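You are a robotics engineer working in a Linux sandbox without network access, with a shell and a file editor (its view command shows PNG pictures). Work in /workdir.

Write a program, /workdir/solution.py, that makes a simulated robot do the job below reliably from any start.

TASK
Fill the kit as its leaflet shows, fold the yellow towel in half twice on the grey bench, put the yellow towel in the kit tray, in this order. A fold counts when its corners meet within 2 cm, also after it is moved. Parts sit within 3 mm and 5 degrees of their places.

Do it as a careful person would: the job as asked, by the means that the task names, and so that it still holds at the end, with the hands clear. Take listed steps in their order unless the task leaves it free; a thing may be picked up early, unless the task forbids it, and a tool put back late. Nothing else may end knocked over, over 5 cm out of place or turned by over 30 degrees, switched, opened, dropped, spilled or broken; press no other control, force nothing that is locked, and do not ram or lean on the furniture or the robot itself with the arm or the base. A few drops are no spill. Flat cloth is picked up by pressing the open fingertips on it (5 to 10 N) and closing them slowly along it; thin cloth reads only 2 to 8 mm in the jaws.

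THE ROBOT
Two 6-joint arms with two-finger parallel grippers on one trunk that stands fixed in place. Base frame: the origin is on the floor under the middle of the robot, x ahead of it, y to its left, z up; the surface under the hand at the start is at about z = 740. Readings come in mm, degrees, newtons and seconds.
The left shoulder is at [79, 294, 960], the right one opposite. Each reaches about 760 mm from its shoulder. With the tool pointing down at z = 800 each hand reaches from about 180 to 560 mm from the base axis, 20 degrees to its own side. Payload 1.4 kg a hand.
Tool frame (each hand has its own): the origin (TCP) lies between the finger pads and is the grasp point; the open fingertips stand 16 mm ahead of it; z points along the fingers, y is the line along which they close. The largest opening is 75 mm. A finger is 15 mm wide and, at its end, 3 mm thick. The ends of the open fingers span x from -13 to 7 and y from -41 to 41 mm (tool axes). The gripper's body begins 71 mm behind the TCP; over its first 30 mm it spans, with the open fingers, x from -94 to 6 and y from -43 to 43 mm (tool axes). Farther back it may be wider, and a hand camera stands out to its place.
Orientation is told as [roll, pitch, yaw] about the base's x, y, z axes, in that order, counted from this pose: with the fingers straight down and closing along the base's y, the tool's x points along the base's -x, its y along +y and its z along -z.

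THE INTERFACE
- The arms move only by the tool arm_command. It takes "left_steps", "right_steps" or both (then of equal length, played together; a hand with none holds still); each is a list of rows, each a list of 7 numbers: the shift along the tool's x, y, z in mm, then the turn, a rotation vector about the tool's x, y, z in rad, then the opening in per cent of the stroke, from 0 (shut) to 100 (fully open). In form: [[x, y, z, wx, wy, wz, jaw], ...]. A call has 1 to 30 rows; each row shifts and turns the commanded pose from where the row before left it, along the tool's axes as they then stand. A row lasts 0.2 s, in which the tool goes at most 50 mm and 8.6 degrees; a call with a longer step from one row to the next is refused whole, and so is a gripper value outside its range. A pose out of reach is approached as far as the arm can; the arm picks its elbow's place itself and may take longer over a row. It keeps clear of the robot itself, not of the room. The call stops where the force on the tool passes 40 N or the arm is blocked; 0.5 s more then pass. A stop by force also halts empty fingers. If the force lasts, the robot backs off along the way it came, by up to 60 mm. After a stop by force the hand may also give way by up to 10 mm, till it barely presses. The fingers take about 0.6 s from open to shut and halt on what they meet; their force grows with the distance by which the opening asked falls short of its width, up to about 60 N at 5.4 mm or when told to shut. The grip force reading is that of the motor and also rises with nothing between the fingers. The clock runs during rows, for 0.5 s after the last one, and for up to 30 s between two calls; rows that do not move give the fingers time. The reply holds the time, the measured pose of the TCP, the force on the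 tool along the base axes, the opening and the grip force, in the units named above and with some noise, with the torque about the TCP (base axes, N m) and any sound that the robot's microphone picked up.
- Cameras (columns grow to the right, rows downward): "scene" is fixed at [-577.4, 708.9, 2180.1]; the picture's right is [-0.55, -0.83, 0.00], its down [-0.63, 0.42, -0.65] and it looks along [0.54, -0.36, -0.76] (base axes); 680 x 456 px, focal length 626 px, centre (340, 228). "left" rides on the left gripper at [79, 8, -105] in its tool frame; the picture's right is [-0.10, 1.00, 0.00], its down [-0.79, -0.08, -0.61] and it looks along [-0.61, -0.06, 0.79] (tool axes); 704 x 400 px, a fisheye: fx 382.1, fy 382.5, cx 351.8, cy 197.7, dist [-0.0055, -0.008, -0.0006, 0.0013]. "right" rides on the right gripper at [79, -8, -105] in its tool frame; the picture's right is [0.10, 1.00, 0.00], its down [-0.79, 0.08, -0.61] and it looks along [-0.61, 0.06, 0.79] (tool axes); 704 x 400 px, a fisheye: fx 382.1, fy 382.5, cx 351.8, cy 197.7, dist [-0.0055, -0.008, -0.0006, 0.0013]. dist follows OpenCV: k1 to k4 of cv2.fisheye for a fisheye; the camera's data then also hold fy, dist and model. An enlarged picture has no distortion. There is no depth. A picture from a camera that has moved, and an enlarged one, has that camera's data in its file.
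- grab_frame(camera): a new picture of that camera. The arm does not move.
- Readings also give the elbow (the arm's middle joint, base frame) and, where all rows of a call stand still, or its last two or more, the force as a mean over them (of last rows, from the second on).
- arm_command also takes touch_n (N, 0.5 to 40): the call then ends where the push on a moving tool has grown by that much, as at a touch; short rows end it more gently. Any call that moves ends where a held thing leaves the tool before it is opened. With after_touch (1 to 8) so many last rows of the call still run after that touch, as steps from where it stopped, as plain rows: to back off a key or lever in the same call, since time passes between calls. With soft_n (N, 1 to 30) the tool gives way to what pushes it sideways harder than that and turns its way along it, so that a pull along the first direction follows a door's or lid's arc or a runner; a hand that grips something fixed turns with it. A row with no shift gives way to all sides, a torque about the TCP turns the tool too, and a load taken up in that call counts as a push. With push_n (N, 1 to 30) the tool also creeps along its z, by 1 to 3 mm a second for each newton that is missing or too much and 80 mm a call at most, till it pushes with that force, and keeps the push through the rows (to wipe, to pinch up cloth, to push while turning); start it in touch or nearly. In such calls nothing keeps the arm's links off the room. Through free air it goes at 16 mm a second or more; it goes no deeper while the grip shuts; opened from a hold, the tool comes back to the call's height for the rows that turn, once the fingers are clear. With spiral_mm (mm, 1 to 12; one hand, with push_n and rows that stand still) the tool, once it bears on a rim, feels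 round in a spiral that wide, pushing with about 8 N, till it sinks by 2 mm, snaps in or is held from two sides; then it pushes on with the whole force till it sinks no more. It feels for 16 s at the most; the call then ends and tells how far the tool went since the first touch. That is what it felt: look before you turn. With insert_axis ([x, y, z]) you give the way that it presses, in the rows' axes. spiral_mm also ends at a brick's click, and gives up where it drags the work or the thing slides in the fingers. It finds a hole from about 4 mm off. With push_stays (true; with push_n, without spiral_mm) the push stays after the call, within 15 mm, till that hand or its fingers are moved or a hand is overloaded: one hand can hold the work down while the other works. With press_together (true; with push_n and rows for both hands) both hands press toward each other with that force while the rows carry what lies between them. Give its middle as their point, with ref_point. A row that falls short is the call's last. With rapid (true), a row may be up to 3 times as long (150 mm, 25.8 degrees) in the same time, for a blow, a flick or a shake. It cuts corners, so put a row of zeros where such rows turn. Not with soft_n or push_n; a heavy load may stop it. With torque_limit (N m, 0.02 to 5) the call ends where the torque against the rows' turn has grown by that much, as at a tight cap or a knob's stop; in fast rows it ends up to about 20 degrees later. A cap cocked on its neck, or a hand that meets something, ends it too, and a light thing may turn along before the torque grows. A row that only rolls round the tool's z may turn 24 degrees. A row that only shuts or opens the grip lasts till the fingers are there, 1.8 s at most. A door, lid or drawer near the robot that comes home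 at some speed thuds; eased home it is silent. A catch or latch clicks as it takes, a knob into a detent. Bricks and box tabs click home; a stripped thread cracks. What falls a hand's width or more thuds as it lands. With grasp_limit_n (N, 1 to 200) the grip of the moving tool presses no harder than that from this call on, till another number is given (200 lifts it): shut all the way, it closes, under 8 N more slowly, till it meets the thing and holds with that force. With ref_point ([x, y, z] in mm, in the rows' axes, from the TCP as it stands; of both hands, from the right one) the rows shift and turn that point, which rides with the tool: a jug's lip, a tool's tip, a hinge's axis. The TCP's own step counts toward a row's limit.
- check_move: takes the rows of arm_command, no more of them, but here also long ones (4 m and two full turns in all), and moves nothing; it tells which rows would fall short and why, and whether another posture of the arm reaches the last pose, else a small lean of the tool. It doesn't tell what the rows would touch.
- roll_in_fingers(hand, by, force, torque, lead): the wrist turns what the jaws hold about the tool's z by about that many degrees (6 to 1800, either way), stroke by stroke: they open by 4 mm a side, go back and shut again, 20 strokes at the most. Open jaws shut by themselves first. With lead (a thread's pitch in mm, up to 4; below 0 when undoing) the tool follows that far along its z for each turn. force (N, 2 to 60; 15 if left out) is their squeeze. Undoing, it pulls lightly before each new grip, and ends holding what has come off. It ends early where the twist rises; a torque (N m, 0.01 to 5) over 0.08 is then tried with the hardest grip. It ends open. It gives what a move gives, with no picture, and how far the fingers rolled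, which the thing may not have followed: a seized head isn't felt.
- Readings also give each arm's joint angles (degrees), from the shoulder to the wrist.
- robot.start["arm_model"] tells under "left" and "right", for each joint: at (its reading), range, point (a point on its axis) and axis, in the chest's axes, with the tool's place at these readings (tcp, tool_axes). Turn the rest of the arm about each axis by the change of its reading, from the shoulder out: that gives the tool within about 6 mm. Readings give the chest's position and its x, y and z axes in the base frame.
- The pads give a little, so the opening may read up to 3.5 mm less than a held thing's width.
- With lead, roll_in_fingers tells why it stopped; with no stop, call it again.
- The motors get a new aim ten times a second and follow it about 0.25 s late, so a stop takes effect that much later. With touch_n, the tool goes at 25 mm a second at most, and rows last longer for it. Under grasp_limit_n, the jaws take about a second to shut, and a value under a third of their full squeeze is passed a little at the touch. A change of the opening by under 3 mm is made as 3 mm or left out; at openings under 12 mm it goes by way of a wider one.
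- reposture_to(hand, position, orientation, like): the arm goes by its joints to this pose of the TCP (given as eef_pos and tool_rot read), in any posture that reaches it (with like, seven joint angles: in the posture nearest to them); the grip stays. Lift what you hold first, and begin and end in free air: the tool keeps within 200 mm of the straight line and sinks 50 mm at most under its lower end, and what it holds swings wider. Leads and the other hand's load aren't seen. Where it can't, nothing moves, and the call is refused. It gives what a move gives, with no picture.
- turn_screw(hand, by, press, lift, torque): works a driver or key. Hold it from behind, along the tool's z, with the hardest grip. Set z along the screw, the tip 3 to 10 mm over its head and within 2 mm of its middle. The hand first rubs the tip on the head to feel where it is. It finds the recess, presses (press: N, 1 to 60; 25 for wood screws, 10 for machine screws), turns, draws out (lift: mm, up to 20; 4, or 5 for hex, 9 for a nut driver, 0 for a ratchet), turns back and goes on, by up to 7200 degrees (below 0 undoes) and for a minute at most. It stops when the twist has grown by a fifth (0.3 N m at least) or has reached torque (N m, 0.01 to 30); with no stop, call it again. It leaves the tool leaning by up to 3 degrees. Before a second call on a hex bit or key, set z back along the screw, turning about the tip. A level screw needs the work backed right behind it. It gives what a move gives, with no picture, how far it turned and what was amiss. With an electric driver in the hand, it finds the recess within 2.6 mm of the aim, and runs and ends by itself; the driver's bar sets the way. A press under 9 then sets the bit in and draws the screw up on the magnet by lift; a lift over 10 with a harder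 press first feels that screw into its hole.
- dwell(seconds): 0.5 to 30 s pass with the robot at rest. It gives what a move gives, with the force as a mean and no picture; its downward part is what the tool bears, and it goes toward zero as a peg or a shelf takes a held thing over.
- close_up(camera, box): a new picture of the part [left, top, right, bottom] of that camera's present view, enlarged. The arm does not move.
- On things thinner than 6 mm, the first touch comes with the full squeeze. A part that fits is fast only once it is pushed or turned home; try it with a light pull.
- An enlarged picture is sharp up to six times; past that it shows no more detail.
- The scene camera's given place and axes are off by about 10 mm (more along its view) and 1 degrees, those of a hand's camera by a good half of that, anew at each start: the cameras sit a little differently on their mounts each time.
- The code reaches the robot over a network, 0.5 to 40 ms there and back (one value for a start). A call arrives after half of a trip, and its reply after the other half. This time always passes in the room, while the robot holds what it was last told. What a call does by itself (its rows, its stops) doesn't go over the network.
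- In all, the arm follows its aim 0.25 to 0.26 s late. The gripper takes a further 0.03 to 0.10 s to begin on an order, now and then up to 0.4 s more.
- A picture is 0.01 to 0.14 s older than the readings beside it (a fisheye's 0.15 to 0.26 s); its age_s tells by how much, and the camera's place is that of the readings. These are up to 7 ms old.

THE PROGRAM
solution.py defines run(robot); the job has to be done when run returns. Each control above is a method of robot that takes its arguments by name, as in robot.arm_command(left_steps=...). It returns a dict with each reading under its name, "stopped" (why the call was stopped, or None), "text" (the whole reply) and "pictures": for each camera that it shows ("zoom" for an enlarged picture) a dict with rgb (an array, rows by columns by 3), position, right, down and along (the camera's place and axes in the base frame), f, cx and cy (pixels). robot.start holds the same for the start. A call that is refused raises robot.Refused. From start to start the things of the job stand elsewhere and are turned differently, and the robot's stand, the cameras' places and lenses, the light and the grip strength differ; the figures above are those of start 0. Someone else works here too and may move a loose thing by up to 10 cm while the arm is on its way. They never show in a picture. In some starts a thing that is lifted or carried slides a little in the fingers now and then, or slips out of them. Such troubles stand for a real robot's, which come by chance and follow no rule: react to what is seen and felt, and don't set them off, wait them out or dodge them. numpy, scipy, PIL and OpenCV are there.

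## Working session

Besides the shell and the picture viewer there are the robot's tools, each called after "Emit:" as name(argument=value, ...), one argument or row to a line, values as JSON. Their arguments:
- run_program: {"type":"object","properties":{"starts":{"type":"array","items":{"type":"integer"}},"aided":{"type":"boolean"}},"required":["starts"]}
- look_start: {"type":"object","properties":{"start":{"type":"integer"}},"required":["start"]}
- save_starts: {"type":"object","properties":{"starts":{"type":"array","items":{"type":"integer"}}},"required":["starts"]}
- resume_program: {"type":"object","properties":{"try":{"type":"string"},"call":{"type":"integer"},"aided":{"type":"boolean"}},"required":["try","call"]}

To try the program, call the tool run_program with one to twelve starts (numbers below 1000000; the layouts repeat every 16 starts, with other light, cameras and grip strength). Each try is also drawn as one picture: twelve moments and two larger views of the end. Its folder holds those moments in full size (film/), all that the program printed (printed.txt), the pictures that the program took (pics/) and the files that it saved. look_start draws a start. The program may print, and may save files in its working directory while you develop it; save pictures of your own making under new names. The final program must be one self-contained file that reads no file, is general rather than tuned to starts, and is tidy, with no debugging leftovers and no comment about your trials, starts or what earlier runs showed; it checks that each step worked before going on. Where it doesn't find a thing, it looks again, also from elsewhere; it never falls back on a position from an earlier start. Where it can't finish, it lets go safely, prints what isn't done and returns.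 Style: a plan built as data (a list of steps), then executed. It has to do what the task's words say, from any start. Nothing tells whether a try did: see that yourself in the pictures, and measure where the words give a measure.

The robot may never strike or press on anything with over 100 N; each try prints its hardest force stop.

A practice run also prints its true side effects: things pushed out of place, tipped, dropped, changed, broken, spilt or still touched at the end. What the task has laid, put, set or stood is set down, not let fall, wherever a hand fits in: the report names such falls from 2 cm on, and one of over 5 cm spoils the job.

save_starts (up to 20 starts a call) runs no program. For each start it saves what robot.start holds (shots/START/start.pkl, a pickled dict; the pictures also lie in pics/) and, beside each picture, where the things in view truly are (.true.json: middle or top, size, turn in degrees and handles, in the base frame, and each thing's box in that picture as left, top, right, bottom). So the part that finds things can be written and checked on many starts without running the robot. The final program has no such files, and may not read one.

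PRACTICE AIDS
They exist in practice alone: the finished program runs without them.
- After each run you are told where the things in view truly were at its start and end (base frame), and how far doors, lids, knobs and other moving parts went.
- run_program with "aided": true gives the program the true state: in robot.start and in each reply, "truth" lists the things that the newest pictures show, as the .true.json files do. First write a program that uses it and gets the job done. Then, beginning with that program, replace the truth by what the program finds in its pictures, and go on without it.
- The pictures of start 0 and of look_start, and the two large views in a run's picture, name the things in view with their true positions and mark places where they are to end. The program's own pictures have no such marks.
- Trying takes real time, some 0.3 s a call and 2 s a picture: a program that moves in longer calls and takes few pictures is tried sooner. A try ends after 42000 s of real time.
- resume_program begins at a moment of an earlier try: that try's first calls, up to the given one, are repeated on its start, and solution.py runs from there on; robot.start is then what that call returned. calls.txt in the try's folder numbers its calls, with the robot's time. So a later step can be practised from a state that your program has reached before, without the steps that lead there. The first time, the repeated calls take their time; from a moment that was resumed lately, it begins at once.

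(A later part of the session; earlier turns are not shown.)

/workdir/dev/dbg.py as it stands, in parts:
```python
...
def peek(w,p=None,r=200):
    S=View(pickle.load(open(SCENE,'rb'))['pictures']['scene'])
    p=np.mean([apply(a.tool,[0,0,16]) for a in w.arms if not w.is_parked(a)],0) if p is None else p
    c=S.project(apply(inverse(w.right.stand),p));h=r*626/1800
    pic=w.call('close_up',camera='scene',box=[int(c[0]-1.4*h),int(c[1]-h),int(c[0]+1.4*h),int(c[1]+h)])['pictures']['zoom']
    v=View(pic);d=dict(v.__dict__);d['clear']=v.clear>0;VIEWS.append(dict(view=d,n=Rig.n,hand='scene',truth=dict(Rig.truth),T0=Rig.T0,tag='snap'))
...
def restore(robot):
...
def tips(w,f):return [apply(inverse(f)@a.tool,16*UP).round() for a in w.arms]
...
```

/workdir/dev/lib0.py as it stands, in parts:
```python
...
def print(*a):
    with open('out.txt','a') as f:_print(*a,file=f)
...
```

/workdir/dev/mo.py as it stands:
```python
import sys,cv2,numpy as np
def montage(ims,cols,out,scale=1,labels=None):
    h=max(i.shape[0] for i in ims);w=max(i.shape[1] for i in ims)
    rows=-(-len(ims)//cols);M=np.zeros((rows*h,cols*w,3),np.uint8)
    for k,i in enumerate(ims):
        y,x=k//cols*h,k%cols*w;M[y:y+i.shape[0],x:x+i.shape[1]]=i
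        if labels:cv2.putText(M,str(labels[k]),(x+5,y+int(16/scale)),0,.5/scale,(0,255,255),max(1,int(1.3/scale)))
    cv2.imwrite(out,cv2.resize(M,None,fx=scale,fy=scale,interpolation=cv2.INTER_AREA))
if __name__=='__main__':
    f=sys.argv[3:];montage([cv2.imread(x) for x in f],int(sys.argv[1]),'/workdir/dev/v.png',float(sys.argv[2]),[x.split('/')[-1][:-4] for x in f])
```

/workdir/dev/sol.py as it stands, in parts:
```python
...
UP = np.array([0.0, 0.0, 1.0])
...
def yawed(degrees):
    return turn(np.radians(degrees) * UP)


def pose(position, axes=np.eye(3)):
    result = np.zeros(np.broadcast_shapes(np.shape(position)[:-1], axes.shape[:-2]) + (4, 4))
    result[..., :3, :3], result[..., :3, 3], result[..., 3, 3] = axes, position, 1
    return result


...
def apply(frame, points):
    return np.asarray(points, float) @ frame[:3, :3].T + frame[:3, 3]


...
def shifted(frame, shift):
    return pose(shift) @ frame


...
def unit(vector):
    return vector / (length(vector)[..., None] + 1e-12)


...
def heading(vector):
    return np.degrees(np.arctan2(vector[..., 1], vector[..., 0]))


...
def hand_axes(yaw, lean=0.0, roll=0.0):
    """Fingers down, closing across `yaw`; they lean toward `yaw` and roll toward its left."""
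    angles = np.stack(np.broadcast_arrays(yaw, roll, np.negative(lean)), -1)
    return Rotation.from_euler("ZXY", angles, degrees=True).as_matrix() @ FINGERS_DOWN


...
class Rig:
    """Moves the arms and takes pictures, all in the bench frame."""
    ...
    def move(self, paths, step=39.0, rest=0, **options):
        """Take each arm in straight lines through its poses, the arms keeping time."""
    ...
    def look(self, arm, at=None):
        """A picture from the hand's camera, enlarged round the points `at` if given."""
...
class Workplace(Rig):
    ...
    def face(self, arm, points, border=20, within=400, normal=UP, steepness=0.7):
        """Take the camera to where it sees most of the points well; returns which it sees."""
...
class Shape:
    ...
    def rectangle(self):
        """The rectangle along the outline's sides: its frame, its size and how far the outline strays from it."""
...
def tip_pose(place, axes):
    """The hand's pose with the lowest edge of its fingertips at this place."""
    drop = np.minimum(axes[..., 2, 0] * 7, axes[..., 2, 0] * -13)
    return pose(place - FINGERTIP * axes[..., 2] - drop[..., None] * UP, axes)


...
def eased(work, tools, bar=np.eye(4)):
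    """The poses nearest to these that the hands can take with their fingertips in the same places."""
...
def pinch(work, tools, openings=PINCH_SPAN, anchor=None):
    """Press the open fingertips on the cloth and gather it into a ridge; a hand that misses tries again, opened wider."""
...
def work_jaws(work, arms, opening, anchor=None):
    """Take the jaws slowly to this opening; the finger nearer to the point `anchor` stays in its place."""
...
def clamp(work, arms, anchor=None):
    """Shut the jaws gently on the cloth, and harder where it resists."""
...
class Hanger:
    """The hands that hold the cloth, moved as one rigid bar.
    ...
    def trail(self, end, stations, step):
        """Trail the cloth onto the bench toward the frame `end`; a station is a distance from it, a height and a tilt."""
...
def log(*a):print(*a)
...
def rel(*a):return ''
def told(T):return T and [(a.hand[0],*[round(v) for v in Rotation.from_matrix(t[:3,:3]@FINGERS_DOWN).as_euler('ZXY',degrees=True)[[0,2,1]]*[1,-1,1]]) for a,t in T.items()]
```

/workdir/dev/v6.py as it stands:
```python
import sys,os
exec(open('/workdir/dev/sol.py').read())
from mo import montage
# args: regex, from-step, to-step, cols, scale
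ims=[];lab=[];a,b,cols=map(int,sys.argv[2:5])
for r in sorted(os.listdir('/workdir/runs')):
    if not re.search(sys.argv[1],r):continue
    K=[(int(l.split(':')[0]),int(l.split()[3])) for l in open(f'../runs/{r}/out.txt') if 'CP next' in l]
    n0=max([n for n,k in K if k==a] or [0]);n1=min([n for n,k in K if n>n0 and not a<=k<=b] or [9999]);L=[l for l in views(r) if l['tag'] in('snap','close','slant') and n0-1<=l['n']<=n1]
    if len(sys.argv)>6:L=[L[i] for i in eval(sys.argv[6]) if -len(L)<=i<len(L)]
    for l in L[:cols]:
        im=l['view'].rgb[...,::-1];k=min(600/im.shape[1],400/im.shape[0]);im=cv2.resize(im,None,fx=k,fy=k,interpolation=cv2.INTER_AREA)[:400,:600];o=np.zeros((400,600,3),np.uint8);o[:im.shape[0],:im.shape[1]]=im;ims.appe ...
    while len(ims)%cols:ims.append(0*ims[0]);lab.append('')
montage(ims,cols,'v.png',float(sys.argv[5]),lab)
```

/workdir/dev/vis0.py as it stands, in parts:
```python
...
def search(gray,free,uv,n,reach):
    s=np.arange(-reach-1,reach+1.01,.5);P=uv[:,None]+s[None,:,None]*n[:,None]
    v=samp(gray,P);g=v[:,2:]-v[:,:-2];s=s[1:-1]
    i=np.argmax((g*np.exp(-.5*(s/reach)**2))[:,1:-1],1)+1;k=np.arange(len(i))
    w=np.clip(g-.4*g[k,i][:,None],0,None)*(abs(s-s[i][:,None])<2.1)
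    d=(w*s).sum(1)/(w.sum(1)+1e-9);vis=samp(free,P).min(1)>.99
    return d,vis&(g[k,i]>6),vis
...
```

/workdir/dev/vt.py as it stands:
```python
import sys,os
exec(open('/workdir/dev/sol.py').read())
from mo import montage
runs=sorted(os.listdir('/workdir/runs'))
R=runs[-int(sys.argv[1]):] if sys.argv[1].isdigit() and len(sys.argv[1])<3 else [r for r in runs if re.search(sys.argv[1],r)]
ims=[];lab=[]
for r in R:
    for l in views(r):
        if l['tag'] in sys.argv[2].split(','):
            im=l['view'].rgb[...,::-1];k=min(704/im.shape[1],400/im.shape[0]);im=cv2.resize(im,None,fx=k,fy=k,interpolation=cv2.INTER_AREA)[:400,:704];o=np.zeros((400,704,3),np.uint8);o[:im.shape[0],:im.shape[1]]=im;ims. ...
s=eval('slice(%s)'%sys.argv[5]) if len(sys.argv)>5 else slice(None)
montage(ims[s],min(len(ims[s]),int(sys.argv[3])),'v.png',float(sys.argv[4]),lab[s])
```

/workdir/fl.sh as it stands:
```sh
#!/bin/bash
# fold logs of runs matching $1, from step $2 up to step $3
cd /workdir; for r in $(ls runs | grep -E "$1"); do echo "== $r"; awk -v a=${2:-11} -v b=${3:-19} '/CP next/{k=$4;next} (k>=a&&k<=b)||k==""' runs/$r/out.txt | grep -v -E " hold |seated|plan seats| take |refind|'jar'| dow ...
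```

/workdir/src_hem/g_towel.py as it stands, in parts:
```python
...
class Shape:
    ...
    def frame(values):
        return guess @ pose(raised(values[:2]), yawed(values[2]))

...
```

```bash
cd /workdir/dev && python3 v6.py '^154_start(1|10|4|14)$' 11 19 6 0.55 '[0,3,-4,-3,-2,-1]' && cd .. && ./fl.sh '^154_start(1|10|4|14|12)$' 14 19 'stroked|release' 200 | tail -75
```

```text
328: shape 0.25 [79 -350] 85 [165 158] 6 [8,6,9,-1] [164,-290,6] [[-4,6,0],[0,13,2],[-2,5,7]] SPREAD 13
336: shape 0.24 [80 -351] 85 [163 158] 7 [8,6,9,1] [164,-291,6] [[-5,6,1],[0,13,2],[-2,6,7]] SPREAD 13
== 154_start10
321: F2 ['l',-32,36,0,'r',-32,-30,14]
328: pinch 'l',5.8
330: tent [-67 7 65] [[51,147,7],[44,-137,4],[34,-142,1],[52,146,3]]
334: pinch 'r',3.9
338: pinch 'r',4.8
338: ridge 4.8 [[-69,7,48],[43,10,16]] [[61,132,6],[60,-108,3],[55,-104,1],[60,131,3]]
340: lifted ['l',-31,39,18,'r',-31,-18,18] [[-1,57,156],[-0,-58,159]] [[20,-96,34],[-4,-93,36],[0,-91,31],[19,-96,32]]
342: bar [[-1,59,135],[-2,-56,137]] [[20,-92,16],[-13,-90,18],[-1,-89,13],[17,-90,13]]
342: hung 5.5/9.9N z135 4.8/12.9N z137 [149,150,16] [[-26,-21,2],[-18,-12,-3],[-4,0,-3]] SPREAD 33
345: laid 5.5/10.0N z10 5.3/11.9N z17 [78,85,6] [[-57,3,-5],[-4,1,-5],[0,2,-2]] SPREAD 57
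350: alone 0.0/19.7N z205 5.3/11.8N z17 [78,85,6] [[-57,3,-5],[-4,1,-5],[0,2,-3]] SPREAD 57
352: turned 0.0/20.0N z205 20.0/0.1N z17 [67,67,7] [[-39,-43,-6],[-4,-2,-6],[-3,1,-3]] SPREAD 58
357: shape 0.12 [-16 36] 89 [74 164] 3 [-3,4,3,3] [67,67,7] [[-39,-43,-6],[-4,-2,-6],[-3,1,-3]] SPREAD 58
364: pinch 'r',6.2
368: out 0.0/19.5N z208 20.0/0.0N z88 [163,-177,15] [[0,-6,-9],[-3,-1,-7],[0,3,-3]] SPREAD 11
371: shape 0.26 [69 -241] 82 [160 171] 4 [4,4,5,6] [163,-177,15] [[0,-6,-9],[-3,-1,-7],[0,3,-3]] SPREAD 11
379: shape 0.25 [68 -239] 81 [159 167] 4 [6,6,6,4] [163,-177,16] [[0,-6,-10],[-3,0,-8],[0,3,-4]] SPREAD 12
== 154_start12
473: F2 ['l',-33,36,0,'r',-33,-30,14]
479: pinch 'l',4.2
481: tent [-57 7 66] [[45,-145,4],[39,-151,1],[50,155,1],[35,136,3]]
485: pinch 'r',2.6
489: pinch 'r',4.4
489: ridge 4.4 [[-59,6,50],[37,8,16]] [[73,-99,1],[45,-140,1],[61,129,1],[43,108,3]]
491: lifted ['l',-32,40,18,'r',-32,-18,17] [[1,47,168],[-1,-49,168]] [[-4,-97,51],[0,-67,3],[-1,-100,43],[5,-79,62]]
493: bar [[-0,48,146],[-3,-49,148]] [[-8,-101,34],[14,-69,1],[-3,-100,28],[6,-74,47]]
493: hung 4.4/11.8N z146 4.4/10.4N z148 [178,68,34] [[-5,38,-33],[3,4,-6],[-7,29,13]] SPREAD 51
496: laid 4.4/12.1N z13 4.6/11.2N z21 [[109,-4,1],[130,61,1],[123,10,1],[94,23,6]]
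501: alone 0.0/40.2N z203 4.6/11.4N z21 [[107,-5,1],[129,59,1],[121,8,1],[93,21,6]]
503: turned 0.0/40.2N z203 20.4/0.0N z19 [91,-13,1] [[-38,56,0],[-3,17,1],[-31,3,5]] SPREAD 68
508: shape 0.14 [-0 -12] 94 [97 159] 25 [0,21,6,9] [91,-13,1] [[-38,56,0],[-3,17,1],[-31,3,5]] SPREAD 68
511: FAIL check the second fold the towel's corners do not meet
== 154_start14
313: F2 ['l',-31,36,0,'r',-31,-30,14]
319: pinch 'l',14.4
320: wad 12.5
322: tent [-59 10 67] [[42,-141,6],[40,-145,1],[42,148,1],[39,145,12]]
326: pinch 'r',14.4
327: wad 12.1
327: ridge 12.1 [[-59,10,67],[40,11,29]] [[42,-138,6],[40,-143,1],[45,141,1],[41,137,12]]
329: lifted ['l',-30,40,18,'r',-31,-18,18] [[2,50,168],[2,-51,170]] [[-19,-87,21],[-43,-6,1],[59,4,1],[-2,-79,38]]
331: bar [[-0,52,149],[2,-48,150]] [[0,-83,1],[-90,78,1],[0,52,1],[18,-79,22]]
331: hung 10.9/31.0N z149 12.1/30.6N z150 [[130,40,1],[-45,99,1],[39,140,1],[140,55,22]]
334: laid 10.9/29.8N z12 12.1/30.8N z14 [[65,-22,1],[-51,97,1],[33,131,7],[68,-21,22]]
339: alone 0.0/12.4N z202 12.1/30.5N z14 [[65,-22,1],[-51,97,1],[34,131,6],[66,-21,22]]
341: turned 0.0/13.0N z202 19.5/0.0N z21 [[106,-33,5],[-68,-15,1],[-15,58,10],[97,-50,13]]
346: shape 0.22 [-12 -44] 70 [98 210] 42 [[106,-33,5],[-68,-15,1],[-15,58,10],[97,-50,13]]
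350: FAIL check the second fold the towel's corners do not meet
== 154_start4
320: F2 ['l',-31,36,0,'r',-31,-30,14]
326: pinch 'l',13.9
327: wad 3.4
329: tent [-66 9 64] [[46,136,5],[51,-130,2],[46,-135,1],[49,138,1]]
333: pinch 'r',4.3
333: ridge 4.3 [[-66,9,64],[43,8,24]] [[50,127,3],[62,-103,2],[59,-109,1],[51,131,1]]
335: lifted ['l',-32,39,18,'r',-32,-19,18] [[-0,54,155],[-0,-55,156]] [[25,-78,33],[9,-86,37],[16,-81,21],[25,-82,23]]
337: bar [[-2,58,134],[-2,-53,133]] [[24,-78,13],[6,-81,13],[12,-75,1],[24,-78,2]]
337: hung 3.8/32.0N z134 4.3/11.4N z133 [194,117,13] [[-11,-15,0],[-11,-6,-12],[0,-1,-11]] SPREAD 21
340: laid 3.9/32.2N z9 4.5/12.2N z19 [124,44,7] [[-6,-26,-6],[3,9,-6],[4,7,-4]] SPREAD 36
345: alone 0.0/25.6N z208 4.5/12.0N z19 [117,51,6] [[-1,-26,-5],[4,9,-5],[5,7,-3]] SPREAD 35
347: turned 0.0/25.1N z208 20.4/0.1N z16 [56,18,7] [[17,-17,-6],[-2,8,-6],[-1,8,-3]] SPREAD 31
352: shape 0.11 [-16 -13] 93 [71 170] 11 [-3,11,8,10] [56,18,7] [[17,-17,-6],[-2,8,-6],[-1,8,-3]] SPREAD 31
354: REACH ['left hand o: row 2 row 2: the arm would meet the other arm; short by 14.0 mm and 3.0 degrees'] [[44,-66,98,-6,-15,-88],[-2,-20,42,92,32,25]] [[138]]
354: RESYNC 192.61,38.64
355: REACH ['left hand o: row 2 row 2: the arm would meet the other arm; short by 31.0 mm and 6.0 degrees'] [[44,-66,98,-6,-15,-88],[-2,-20,42,92,32,25]] [[138]]
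355: RESYNC 192.36,38.64
356: REACH ['left hand o: row 2 row 2: the arm would meet the other arm; short by 30.0 mm and 6.0 degrees'] [[44,-66,98,-6,-15,-88],[-2,-20,42,92,32,25]] [[138]]
356: RESYNC 192.36,38.64
361: pinch 'r',4.3
364: out 0.0/25.2N z199 19.6/0.1N z81 [146,-223,13] [[9,-15,-7],[3,5,-7],[0,7,-3]] SPREAD 24
367: shape 0.26 [68 -297] 90 [162 167] 6 [5,8,6,7] [146,-223,13] [[9,-15,-7],[3,5,-7],[0,7,-3]] SPREAD 24
375: shape 0.25 [68 -297] 89 [160 167] 5 [6,8,6,5] [146,-223,12] [[9,-15,-6],[3,5,-6],[1,7,-3]] SPREAD 24
```

View /workdir/dev/v.png

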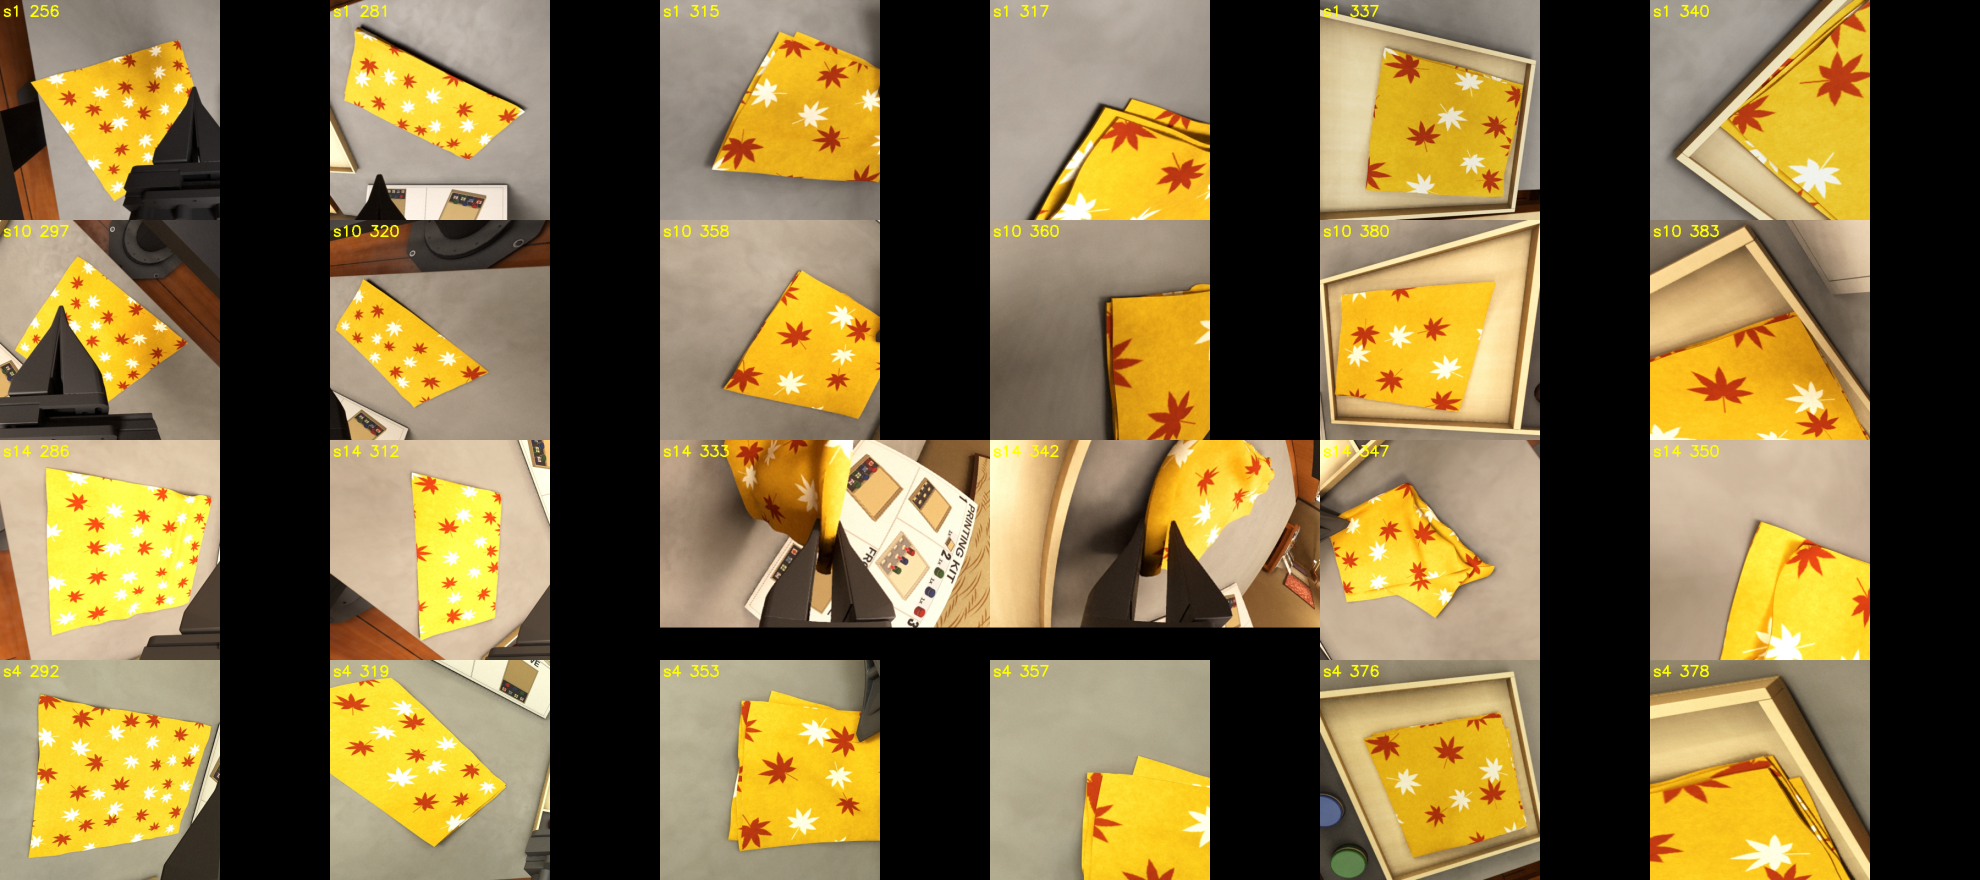

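```bash
cd /workdir/dev && cat > w1.py <<'EOF'
import os,re,sys,numpy as np
g=lambda s:np.array(eval(re.findall(r'\[\[[-\d,\[\]]*\]\]$',s.strip())[0]),float)
rot=lambda a:np.array([[np.cos(a),-np.sin(a)],[np.sin(a),np.cos(a)]])
for r in sorted(os.listdir('../runs')):
    if not re.search(sys.argv[1],r):continue
    L=[re.sub(r'\.([] ,])',r'\1',l).replace(', ',',') for l in open(f'../runs/{r}/out.txt').read().split('\n')]
    for i,l in enumerate(L):
        if ' F1 ' not in l:continue
        try:
            sh=[x for x in L[:i] if ' shape ' in x][-1];m=re.search(r'\[(\S+) (\S+)\] (-?\d+) \[(\S+) (\S+)\]',sh);c=np.array([m[1],m[2]],float);a=np.radians(float(m[3]))
            P0=g(sh);z0=P0[:,2];P0=(P0[:,:2]-c)@rot(a);P1=g(l)
            T=np.array([[float(v) for v in t.split()] for t in re.findall(r'\[(-?\d+ -?\d+ -?\d+)\]',l)])
            Z=g([x for x in L[i:] if 'lifted' in x][0]);e=[x for x in L[i:] if ' shape ' in x][0];E=g(e)[:,:2]@rot(np.radians(float(re.search(r'\] (-?\d+) \[',e)[1])))
        except Exception as ex:continue
        s=np.sign(np.cos(a));out=[]
        for side in(-1,1):
            f,b=np.argmax(P0@[s,side*s]),np.argmax(P0@[-s,side*s]);t=T[np.argmax(T[:,1]*side*s)]
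            out.append('L%3d z%2d,%2d pos%4d pin%4d hang%4d end%4d | sh%4d%4d%4d'%(s*(P0[f,0]-P0[b,0]),z0[f],z0[b],s*(P0[f,0]+P0[b,0]-2*t[0]),s*(P1[f,0]+P1[b,0]-2*t[0]),Z[b,2]-Z[f,2],E[f,0]-E[b,0],s*(P1[f,1]-P1[b,1]),Z[f,1]-Z[b,1],E[f,1]-E[b,1]))
        print(r[:3],'%2s'%r[9:],'%+d'%s,' || '.join(out))
EOF
python3 w1.py '^(149|154)'; grep -h "CP next" ../runs/154_start1/out.txt | cut -c1-60
```

```text
5: CP next 4 find_leaflet t 11.4 9
9: CP next 5 read_leaflet t 16.1 14
17: CP next 6 find_parts t 36.0 35
78: CP next 7 fill_pockets t 118.9 128
164: CP next 8 fill_pockets t 239.0 267
168: CP next 9 check_kit t 248.6 275
181: CP next 10 make_room t 274.1 305
204: CP next 10 mark t 349.7 485
230: CP next 11 spread_towel t 427.3 693
257: CP next 12 smooth_towel t 518.5 789
275: CP next 13 fold_once t 570.9 920
282: CP next 14 check_fold t 587.2 934
303: CP next 15 fold_again t 632.5 1079
311: CP next 16 turn_stack t 651.1 1131
318: CP next 17 check_stack t 667.8 1175
326: CP next 18 stow_towel t 693.2 1256
334: CP next 19 pat_towel t 710.6 1276
341: CP next 20 check_tray t 726.2 1289
357: CP next 21 fetch_tray t 756.8 1323
359: CP next 22 clear_hands t 763.6 1327Traceback (most recent call last):
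  File "/workdir/dev/w1.py", line 17, in <module>
    f,b=np.argmax(P0@[s,side*s]),np.argmax(P0@[-s,side*s]);t=T[np.argmax(T[:,1]*side*s)]
                                                                         ~^^^^^
IndexError: too many indices for array: array is 1-dimensional, but 2 were indexed
```

```bash
cd /workdir/dev && grep -h " F1 " ../runs/154_start1/out.txt; sed -i 's/t.split()\] for t in re.findall(r.\\\[(-?\\d+ -?\\d+ -?\\d+)\\\].,l)\])/t.split(",")] for t in re.findall(r"\\[(-?\\d+,-?\\d+,-?\\d+)\\]",l)[:2]])/' w1.py; python3 w1.py '^(149|154)'
```

```text
264: F1 ['r', -70, 0, 0, 'l', -70, 3, 0] [[-4., 136., 2.], [-3., -134., 1.]] [[133,-167,5],[-133,-171,1],[-141,167,1],[131,167,2]]
149  0 +1 L315 z 1, 2 pos   0 pin  -1 hang   1 end   3 | sh  -6  -2  -1 || L309 z12, 1 pos  -6 pin  -4 hang  -6 end  -4 | sh -12  -9  -9
149  1 -1 L310 z 1, 3 pos  -3 pin  -1 hang  -2 end   2 | sh   5   1   0 || L311 z 1, 1 pos  -6 pin  -8 hang  -3 end   2 | sh  -2 -11  -7
149 10 -1 L312 z 3, 1 pos   0 pin   6 hang  12 end   6 | sh  -2  -5  -2 || L315 z 1, 1 pos   2 pin   1 hang   0 end   1 | sh   2  -2  -2
149 11 -1 L308 z 1,15 pos  -1 pin   0 hang   5 end   2 | sh -21 -20  -8 || L315 z 1, 1 pos  -1 pin  52 hang  17 end  17 | sh -13  -9  -8
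149 12 -1 L308 z 1, 9 pos -11 pin  -3 hang  -4 end   0 | sh   2   5   4 || L313 z 4, 1 pos  -8 pin  -2 hang   1 end   1 | sh  -2  -3  -2
149 13 -1 L309 z 3, 2 pos   1 pin  -2 hang  -3 end   0 | sh  -3  -3   0 || L310 z11, 1 pos  -6 pin  -1 hang  -3 end  -1 | sh -10 -10  -7
149 14 -1 L310 z 8,12 pos  11 pin   3 hang   3 end   3 | sh  -7   1   3 || L310 z13, 3 pos -13 pin  -7 hang  -6 end  -6 | sh -10  -4  -4
149 15 +1 L307 z 7,19 pos   1 pin   1 hang   1 end  18 | sh  -1  -1 -13 || L312 z 1, 1 pos   7 pin   2 hang   0 end   1 | sh   3  -3   1
149  3 -1 L311 z 1, 8 pos   9 pin  -2 hang  -2 end   1 | sh  -4  -1   3 || L308 z 1, 1 pos   0 pin   4 hang  -5 end   1 | sh  -7  -4  -3
149  4 +1 L327 z 7, 1 pos   7 pin  -3 hang  -5 end   0 | sh  -6 -17 -16 || L331 z 1, 1 pos  30 pin  35 hang  35 end  36 | sh  -3 -14 -12
149  7 -1 L314 z 1, 7 pos   2 pin   2 hang  -2 end   2 | sh  -5  -9  -3 || L304 z 1, 1 pos -10 pin  -7 hang  -4 end   0 | sh   0  -2  -3
154  1 +1 L315 z 7, 1 pos  10 pin   6 hang  -1 end  13 | sh   4   7   4 || L316 z 2, 1 pos   0 pin  -2 hang  -1 end   0 | sh   0  -4   1
154 10 -1 L332 z 1, 2 pos   0 pin   4 hang   4 end  11 | sh   5   6   6 || L336 z 5, 1 pos   1 pin   2 hang   0 end  -1 | sh   3   3   1
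154 11 -1 L326 z 1, 1 pos  20 pin  30 hang  34 end  40 | sh   2  17  13 || L330 z10, 1 pos  -9 pin  -2 hang  -4 end   0 | sh   2  19  19
154 12 -1 L313 z 1, 1 pos  -4 pin  -1 hang   0 end   6 | sh   4   4   5 || L289 z 1, 4 pos -34 pin -22 hang -21 end -17 | sh -17 -12 -15
154 13 +1 L330 z 5, 2 pos  22 pin  32 hang  33 end  43 | sh   9  19  20 || L314 z 3, 9 pos  12 pin   5 hang   1 end  -1 | sh  14  24  21
154 14 -1 L300 z 1, 3 pos  -6 pin   2 hang   1 end   0 | sh   7   5   4 || L304 z10, 1 pos  -2 pin  -4 hang  -3 end  -2 | sh   2  -2  -2
154  4 +1 L335 z 1, 1 pos   5 pin  -3 hang   0 end   3 | sh  -2   3   4 || L329 z 1, 1 pos  10 pin   6 hang   0 end   0 | sh  -5   0   2
154  6 -1 L332 z 3, 1 pos -21 pin  -7 hang -14 end -18 | sh   5  17  12 || L335 z 1, 1 pos -35 pin -33 hang -36 end -36 | sh  11  13  10
154  7 -1 L313 z 3, 5 pos  18 pin  50 hang  13 end  41 | sh  -1 -64   2 || L315 z 1, 1 pos  -1 pin   2 hang   2 end   3 | sh   3   3   8
```

```bash
cd /workdir && cat > dev/m5.py <<'EOF'
@guarded
def run(robot):
    work,k=restore(robot);Rig.k=k
    (left, right), (frame, (width, depth), _) = work.arms, work.towel.rectangle()
    crease, yaw = frame @ pose([-width / 2, 0, 0]), heading(frame[:3, 0])
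    bite = tip_pose(apply(crease, [20, 7, 0]), hand_axes(yaw, 36))
    log('flat',rel(frame))
    pinch(work, {left: bite}, 56)
    log('bite', tips(work, frame)[0], rel(frame))
    def eye(x):
        p=apply(crease,[[width+x+a,b,20] for a in(-70,10) for b in(-70,70)])
        if x==0:work.face(right,p,within=330,normal=unit(crease[:3,:3]@[1,-.5,.6]),steepness=.3)
        work.tag='snap';work.look(right,p)
    for x,z in((0,64),(-20,64),(-40,64),(-60,64)):
        t=eased(work,{left:shifted(bite,z*UP+x*crease[:3,0])},crease@pose(np.zeros(3),yawed(0)))
        work.move({left:[t[left]]},8,1);eye(x);log('tent',told(t),tips(work,frame)[0],rel(frame))
    peek(work,crease[:3,3]+40*crease[:3,0])
EOF
./mk.sh dev/m5.py
```

```text
(no output)
```

Emit:
resume_program(
  try="149_start12",
  call=292,
  aided=true,
)

```text
start 12: the program ran to its end; ended at 664 s after 17 calls; force stops 0; side effects: kit towel is still touched; picture: runs/155_start12/film.png
truly, at the start (base frame, mm): red plum stamp middle [544.0, -384.0, 760.0], turned -145.0 degrees; blue wave stamp middle [236.0, -366.0, 760.0], turned -152.0 degrees; green pine stamp middle [437.0, -390.0, 760.0], turned 10.0 degrees; purple iris stamp middle [486.0, -334.0, 760.0], turned -20.0 degrees; red ink jar middle [313.0, -261.0, 760.0], turned 162.0 degrees; blue ink jar middle [334.0, -370.0, 760.0], turned -70.0 degrees; green ink jar middle [480.0, -277.0, 760.0], turned 2.0 degrees; yellow towel middle [368.0, 324.0, 759.0], its own corners [[394.0, 341.0, 741.0], [380.0, 239.0, 746.0], [397.0, 271.0, 793.0], [275.0, 432.0, 741.0]], 26% lying open; grey bench top [535.0, 80.0, 740.0], turned 90.0 degrees; kit tray top [449.0, -105.0, 745.0], turned 90.0 degrees; kit tray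 middle [395.0, -105.0, 753.0], turned -90.0 degrees
truly, at the end (base frame, mm): red plum stamp middle [266.0, -319.0, 765.0], turned -91.0 degrees; blue wave stamp middle [265.0, -371.0, 765.0], turned -91.0 degrees; green pine stamp middle [264.0, -423.0, 765.0], turned -91.0 degrees; purple iris stamp middle [263.0, -477.0, 765.0], turned -91.0 degrees; red ink jar middle [317.0, -334.0, 765.0], turned 146.0 degrees; blue ink jar middle [315.0, -399.0, 765.0], turned -146.0 degrees; green ink jar middle [314.0, -464.0, 765.0], turned -105.0 degrees; yellow towel middle [338.0, 22.0, 757.0], its own corners [[344.0, -113.0, 742.0], [341.0, -116.0, 741.0], [463.0, 83.0, 741.0], [462.0, 79.0, 743.0]], 38% lying open; grey bench top [535.0, 80.0, 740.0], turned 90.0 degrees; kit tray top [455.0, -400.0, 745.0], turned 89.0 degrees; kit leaflet middle [728.0, -167.0, 873.0], turned -96.0 degrees; kit tray middle [401.0, -399.0, 753.0], turned -91.0 degrees
```

```bash
cd /workdir; cat runs/155*/out.txt | cut -c1-200; cd dev; python3 vt.py '^155' snap 3 0.9
```

```text
292: flat [[75,-160,3],[74,-164,1],[73,171,1],[75,168,3]]
298: pinch 'l', 14.3
299: wad 12.6
299: bite [-55. 5. 5.] [[57,-158,3],[55,-163,1],[58,166,1],[61,163,3]]
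302: tent ['l', -33, 36, 0] [-56. 8. 67.] [[41,-140,2],[39,-145,1],[41,151,1],[43,148,3]]
304: tent ['l', -33, 36, 0] [-77. 7. 66.] [[41,-127,2],[40,-131,1],[37,137,1],[39,134,3]]
306: tent ['l', -33, 28, 0] [-95. 7. 67.] [[36,-115,2],[34,-119,1],[29,125,1],[32,121,3]]
308: tent ['l', -33, 28, 0] [-117. 7. 66.] [[19,-108,2],[19,-112,1],[13,122,1],[15,118,3]]
309: real time 151
```

View /workdir/dev/v.png

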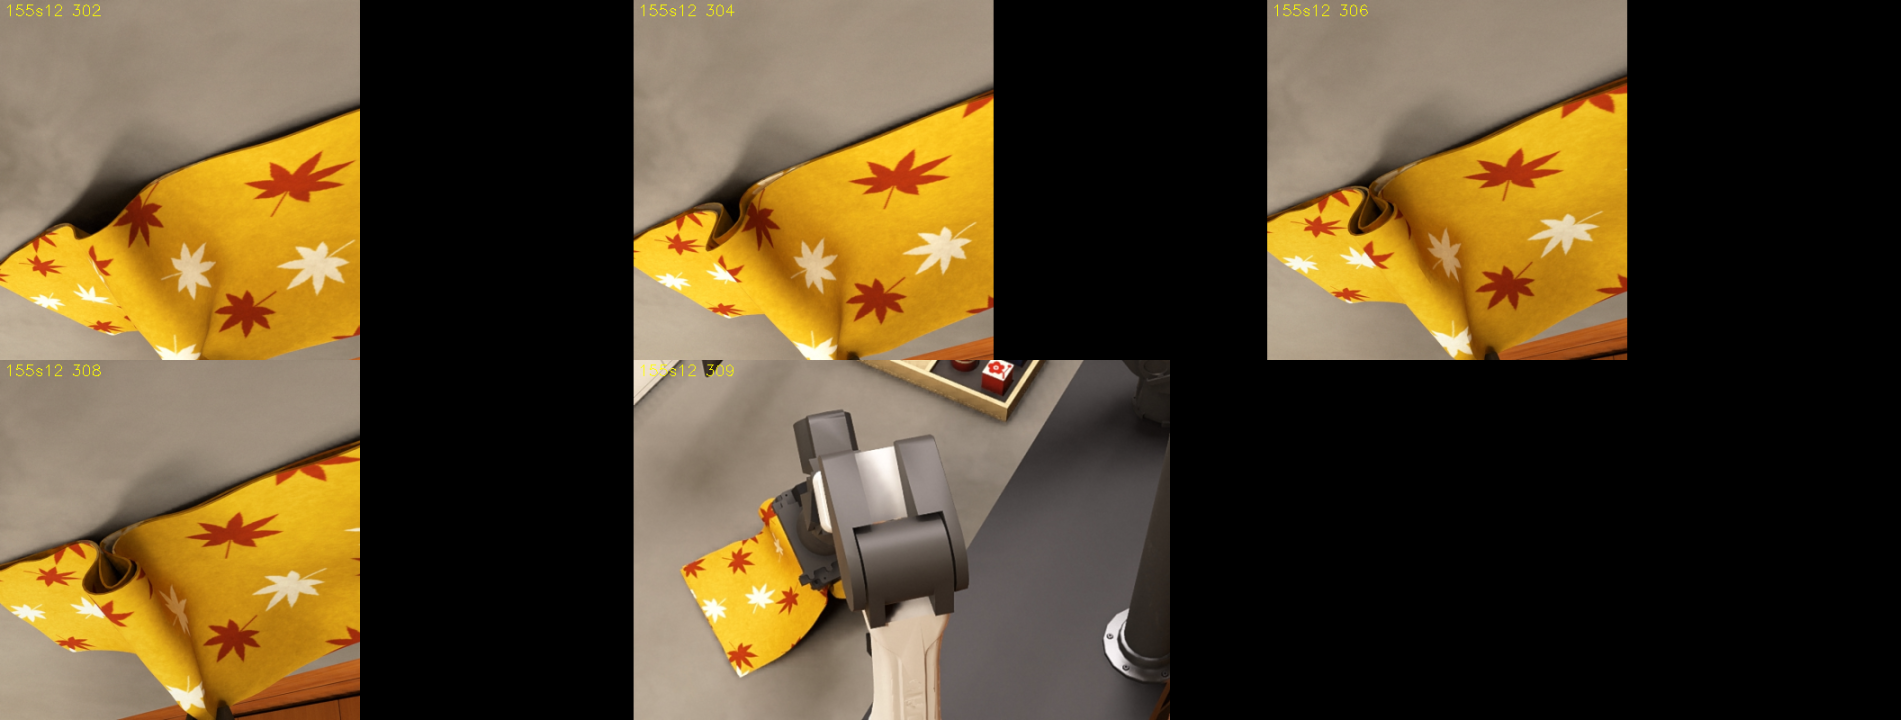

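```bash
cd /workdir && cat > dev/m5.py <<'EOF'
@guarded
def run(robot):
    work,k=restore(robot);Rig.k=k
    (left, right), (frame, (width, depth), _) = work.arms, work.towel.rectangle()
    crease, yaw = frame @ pose([-width / 2, 0, 0]), heading(frame[:3, 0])
    P=lambda x,z,lean:tip_pose(apply(crease, [x, 5, z]), hand_axes(yaw, lean))
    log('flat',rel(frame))
    pinch(work, {left: P(16,0,15)}, 56)
    def eye(t,z=(0,60)):
        p=apply(crease,[[a,b,c] for a in(-60,130) for b in(-80,80) for c in z])
        work.tag='snap';work.look(right,p);log(t,left.width,tips(work,frame)[0],rel(frame))
    work.move({left:[P(16,55,15),P(-30,55,15),P(-34,32,15)]},9,1)
    p=apply(crease,[[a,b,c] for a in(-60,130) for b in(-80,80) for c in(0,170)])
    work.face(right,p,within=480,normal=unit(crease[:3,:3]@[.6,-1,.4]),steepness=.6)
    eye('ridge')
    work_jaws(work,[left],46);eye('open')
    work.move({left:[P(34,24,0)]},9,1)
    clamp(work,[left]);eye('clamped')
    work.move({left:[P(34,175,0)]},14,2);eye('hung',(0,180));peek(work,apply(crease,[34,0,60]),150)
    H=Hanger(work,[left],yaw+90)
    H.trail(H.frame@pose([-130,0,0]),np.array([(130,145,0),(115,128,0),(70,100,8),(-20,22,40),(-40,10,40)]),15);eye('laid');peek(work,apply(crease,[34,-80,0]),150)
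EOF
./mk.sh dev/m5.py
```

```text
(no output)
```

Emit:
resume_program(
  try="149_start12",
  call=292,
  aided=true,
)

```text
start 12: the program ran to its end; ended at 673 s after 21 calls; force stops 0; side effects: kit towel is still touched; picture: runs/156_start12/film.png
truly, at the start (base frame, mm): red plum stamp middle [544.0, -384.0, 760.0], turned -145.0 degrees; blue wave stamp middle [236.0, -366.0, 760.0], turned -152.0 degrees; green pine stamp middle [437.0, -390.0, 760.0], turned 10.0 degrees; purple iris stamp middle [486.0, -334.0, 760.0], turned -20.0 degrees; red ink jar middle [313.0, -261.0, 760.0], turned 162.0 degrees; blue ink jar middle [334.0, -370.0, 760.0], turned -70.0 degrees; green ink jar middle [480.0, -277.0, 760.0], turned 2.0 degrees; yellow towel middle [368.0, 324.0, 759.0], its own corners [[394.0, 341.0, 741.0], [380.0, 239.0, 746.0], [397.0, 271.0, 793.0], [275.0, 432.0, 741.0]], 26% lying open; grey bench top [535.0, 80.0, 740.0], turned 90.0 degrees; kit tray top [449.0, -105.0, 745.0], turned 90.0 degrees; kit tray middle [395.0, -105.0, 753.0], turned -90.0 degrees
truly, at the end (base frame, mm): red plum stamp middle [266.0, -319.0, 765.0], turned -91.0 degrees; blue wave stamp middle [265.0, -371.0, 765.0], turned -91.0 degrees; green pine stamp middle [264.0, -423.0, 765.0], turned -91.0 degrees; purple iris stamp middle [263.0, -477.0, 765.0], turned -91.0 degrees; red ink jar middle [317.0, -334.0, 765.0], turned 146.0 degrees; blue ink jar middle [315.0, -399.0, 765.0], turned -146.0 degrees; green ink jar middle [314.0, -464.0, 765.0], turned -105.0 degrees; yellow towel middle [333.0, -7.0, 779.0], its own corners [[403.0, -21.0, 742.0], [405.0, -20.0, 741.0], [428.0, 9.0, 741.0], [428.0, 7.0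, 743.0]], 18% lying open; grey bench top [535.0, 80.0, 740.0], turned 90.0 degrees; kit tray top [455.0, -400.0, 745.0], turned 89.0 degrees; kit tray middle [401.0, -399.0, 753.0], turned -91.0 degrees; kit leaflet middle [728.0, -167.0, 873.0], turned -96.0 degrees
```

```bash
cd /workdir; cat runs/156*/out.txt | cut -c1-200; cd dev; python3 vt.py '^156' snap 3 0.9
```

```text
292: flat [[75,-160,3],[74,-164,1],[73,171,1],[75,168,3]]
298: STOP stopped in row 10 left hand: the held thing left the tool; the commanded pose is now the measured one
299: pinch 'l', 4.8
303: ridge 4.8 [-114. 5. 31.] [[41,-106,3],[40,-110,1],[42,124,1],[43,122,3]]
305: open 45.6 [-115. 6. 30.] [[41,-106,3],[40,-110,1],[42,124,1],[43,122,3]]
307: pinch 'l', 5.4
308: clamped 5.4 [-45. 5. 23.] [[41,-106,3],[40,-110,1],[42,126,1],[43,122,3]]
310: hung 5.3 [-45. 6. 170.] [[26,11,14],[22,16,4],[23,21,29],[27,25,36]]
312: bar [[2., 2., 141.], [-139., -73., 243.]] [[-2,-64,1],[0,-67,1],[36,-67,6],[35,-69,10]]
312: hung 5.3/12.3N z141 0.0/37.1N z243 [9,86,1] [[3,0,0],[23,30,5],[24,28,9]] SPREAD 38
313: REACH ['left hand o: row 8 row 8: the arm would meet the other arm; short by 15.0 mm and 0.0 degrees'] [[62., -23., 35., 78., -1., 30.], [-31., -128., 134., 22., 10., 53.]] [[-35.9]]
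313: FAILURE the hands did not get where they were sent
313: real time 163
```

View /workdir/dev/v.png

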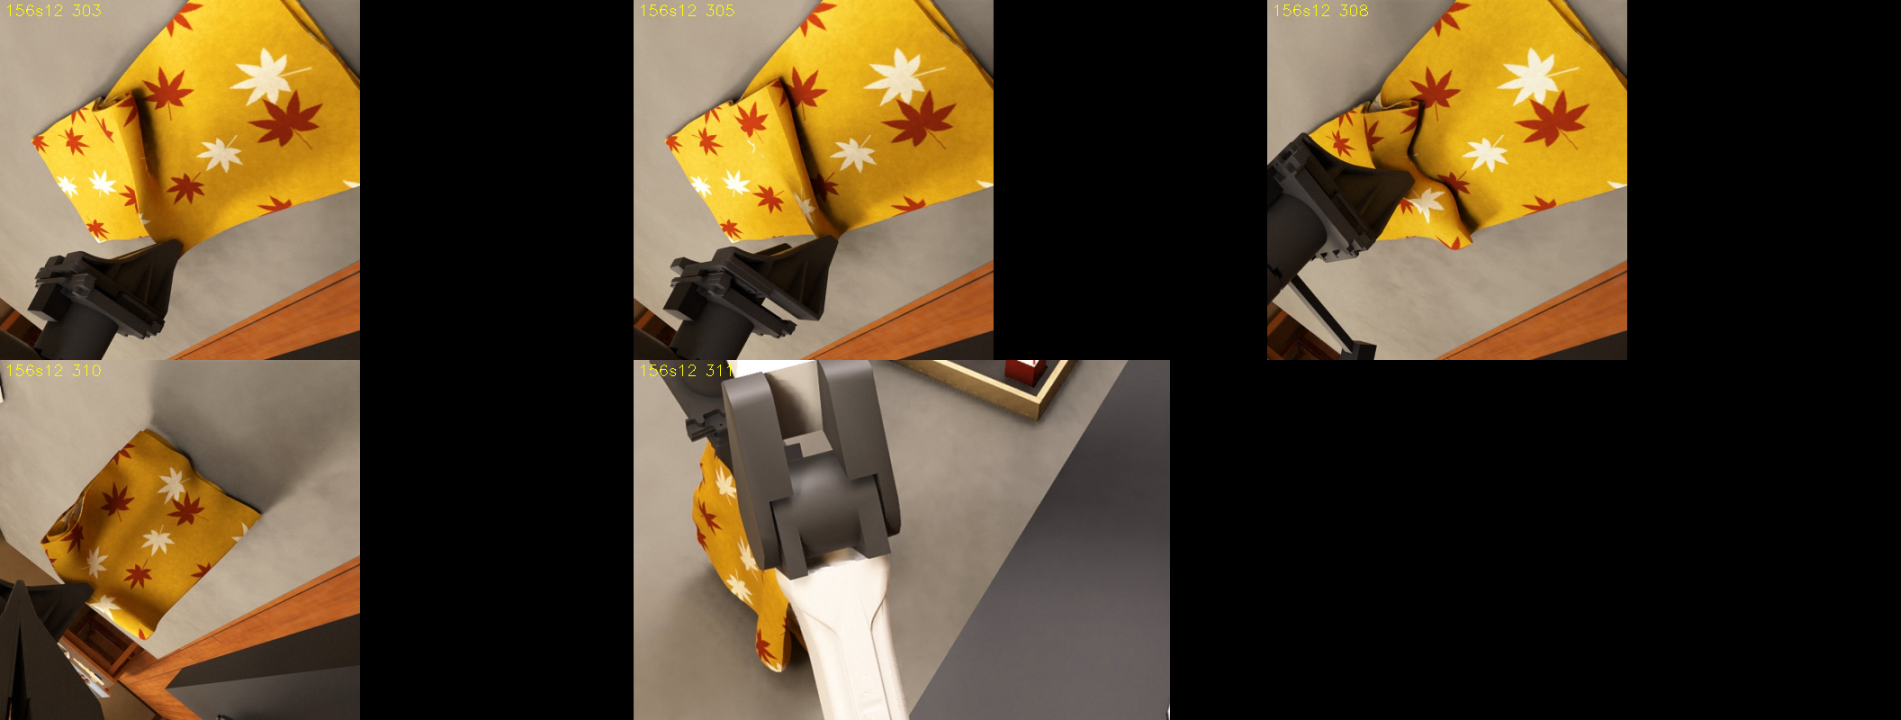

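```bash
cd /workdir && grep -E "^(34[4-9]|35[0-9]|36[0-6]):" runs/154_start3/out.txt | cut -c1-260; sed -n '352,358p' runs/154_start3/calls.txt | cut -c1-250; sed -n '354,358p' runs/154_start4/calls.txt | cut -c1-250
```

```text
344: shape 0.97 [54. 189.] 0 [330. 310.] 7 [5, 0, 6, 8] [[208,346,11],[228,32,1],[-104,31,1],[-93,328,1]]
344: slacks [11.8 7.7] [0 1]
344: FAIL smooth the towel the towel does not lie flat
345: CP next 10 smooth_towel t 695.9 1120
349: shape 0.96 [51. 186.] 1 [328. 311.] 8 [7, -2, 2, 10] [[208,346,11],[228,32,1],[-104,31,1],[-93,328,1]]
349: pair [-71. 70. 184. 67.] 255 89 ['r', 144, -24, 0, 'l', 4, 45, 0]
353: STOP stopped in row 8 left hand: the arm was blocked arm near the other arm; the commanded pose is now the measured one
357: STOP stopped in row 10 right hand: the held thing left the tool; the commanded pose is now the measured one
358: pinch 'r', 2.4 'l', 2.4
360: REACH ['right hand n: row 3 row 3: the arm would meet the other arm; short by 4.0 mm and 2.0 degrees'] [[42., -57., 28., 75., -24., -40.], [-62., -50., 31., 50., -31., 22.]] [[-44.7]]
360: FAIL spread the towel the hands did not get where they were sent
365: CP next 10 spread_towel t 765.7 1270
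366: REACH ['right hand n: row 2 row 2: the arm would meet the other arm; short by 6.0 mm and 1.0 degrees'] [[35., -67., 104., 3., -23., -43.], [57., -72., 78., 80., -3., 4.]] [[406.9]]
352 717.8 s arm_command
353 719.7 s arm_command
354 721.0 s arm_command
355 722.0 s arm_command
356 724.7 s arm_command
357 735.0 s arm_command
358 737.1 s arm_command
354 774.4 s arm_command
355 775.4 s arm_command
356 776.3 s arm_command
357 776.3 s close_up
358 777.4 s dwell
```

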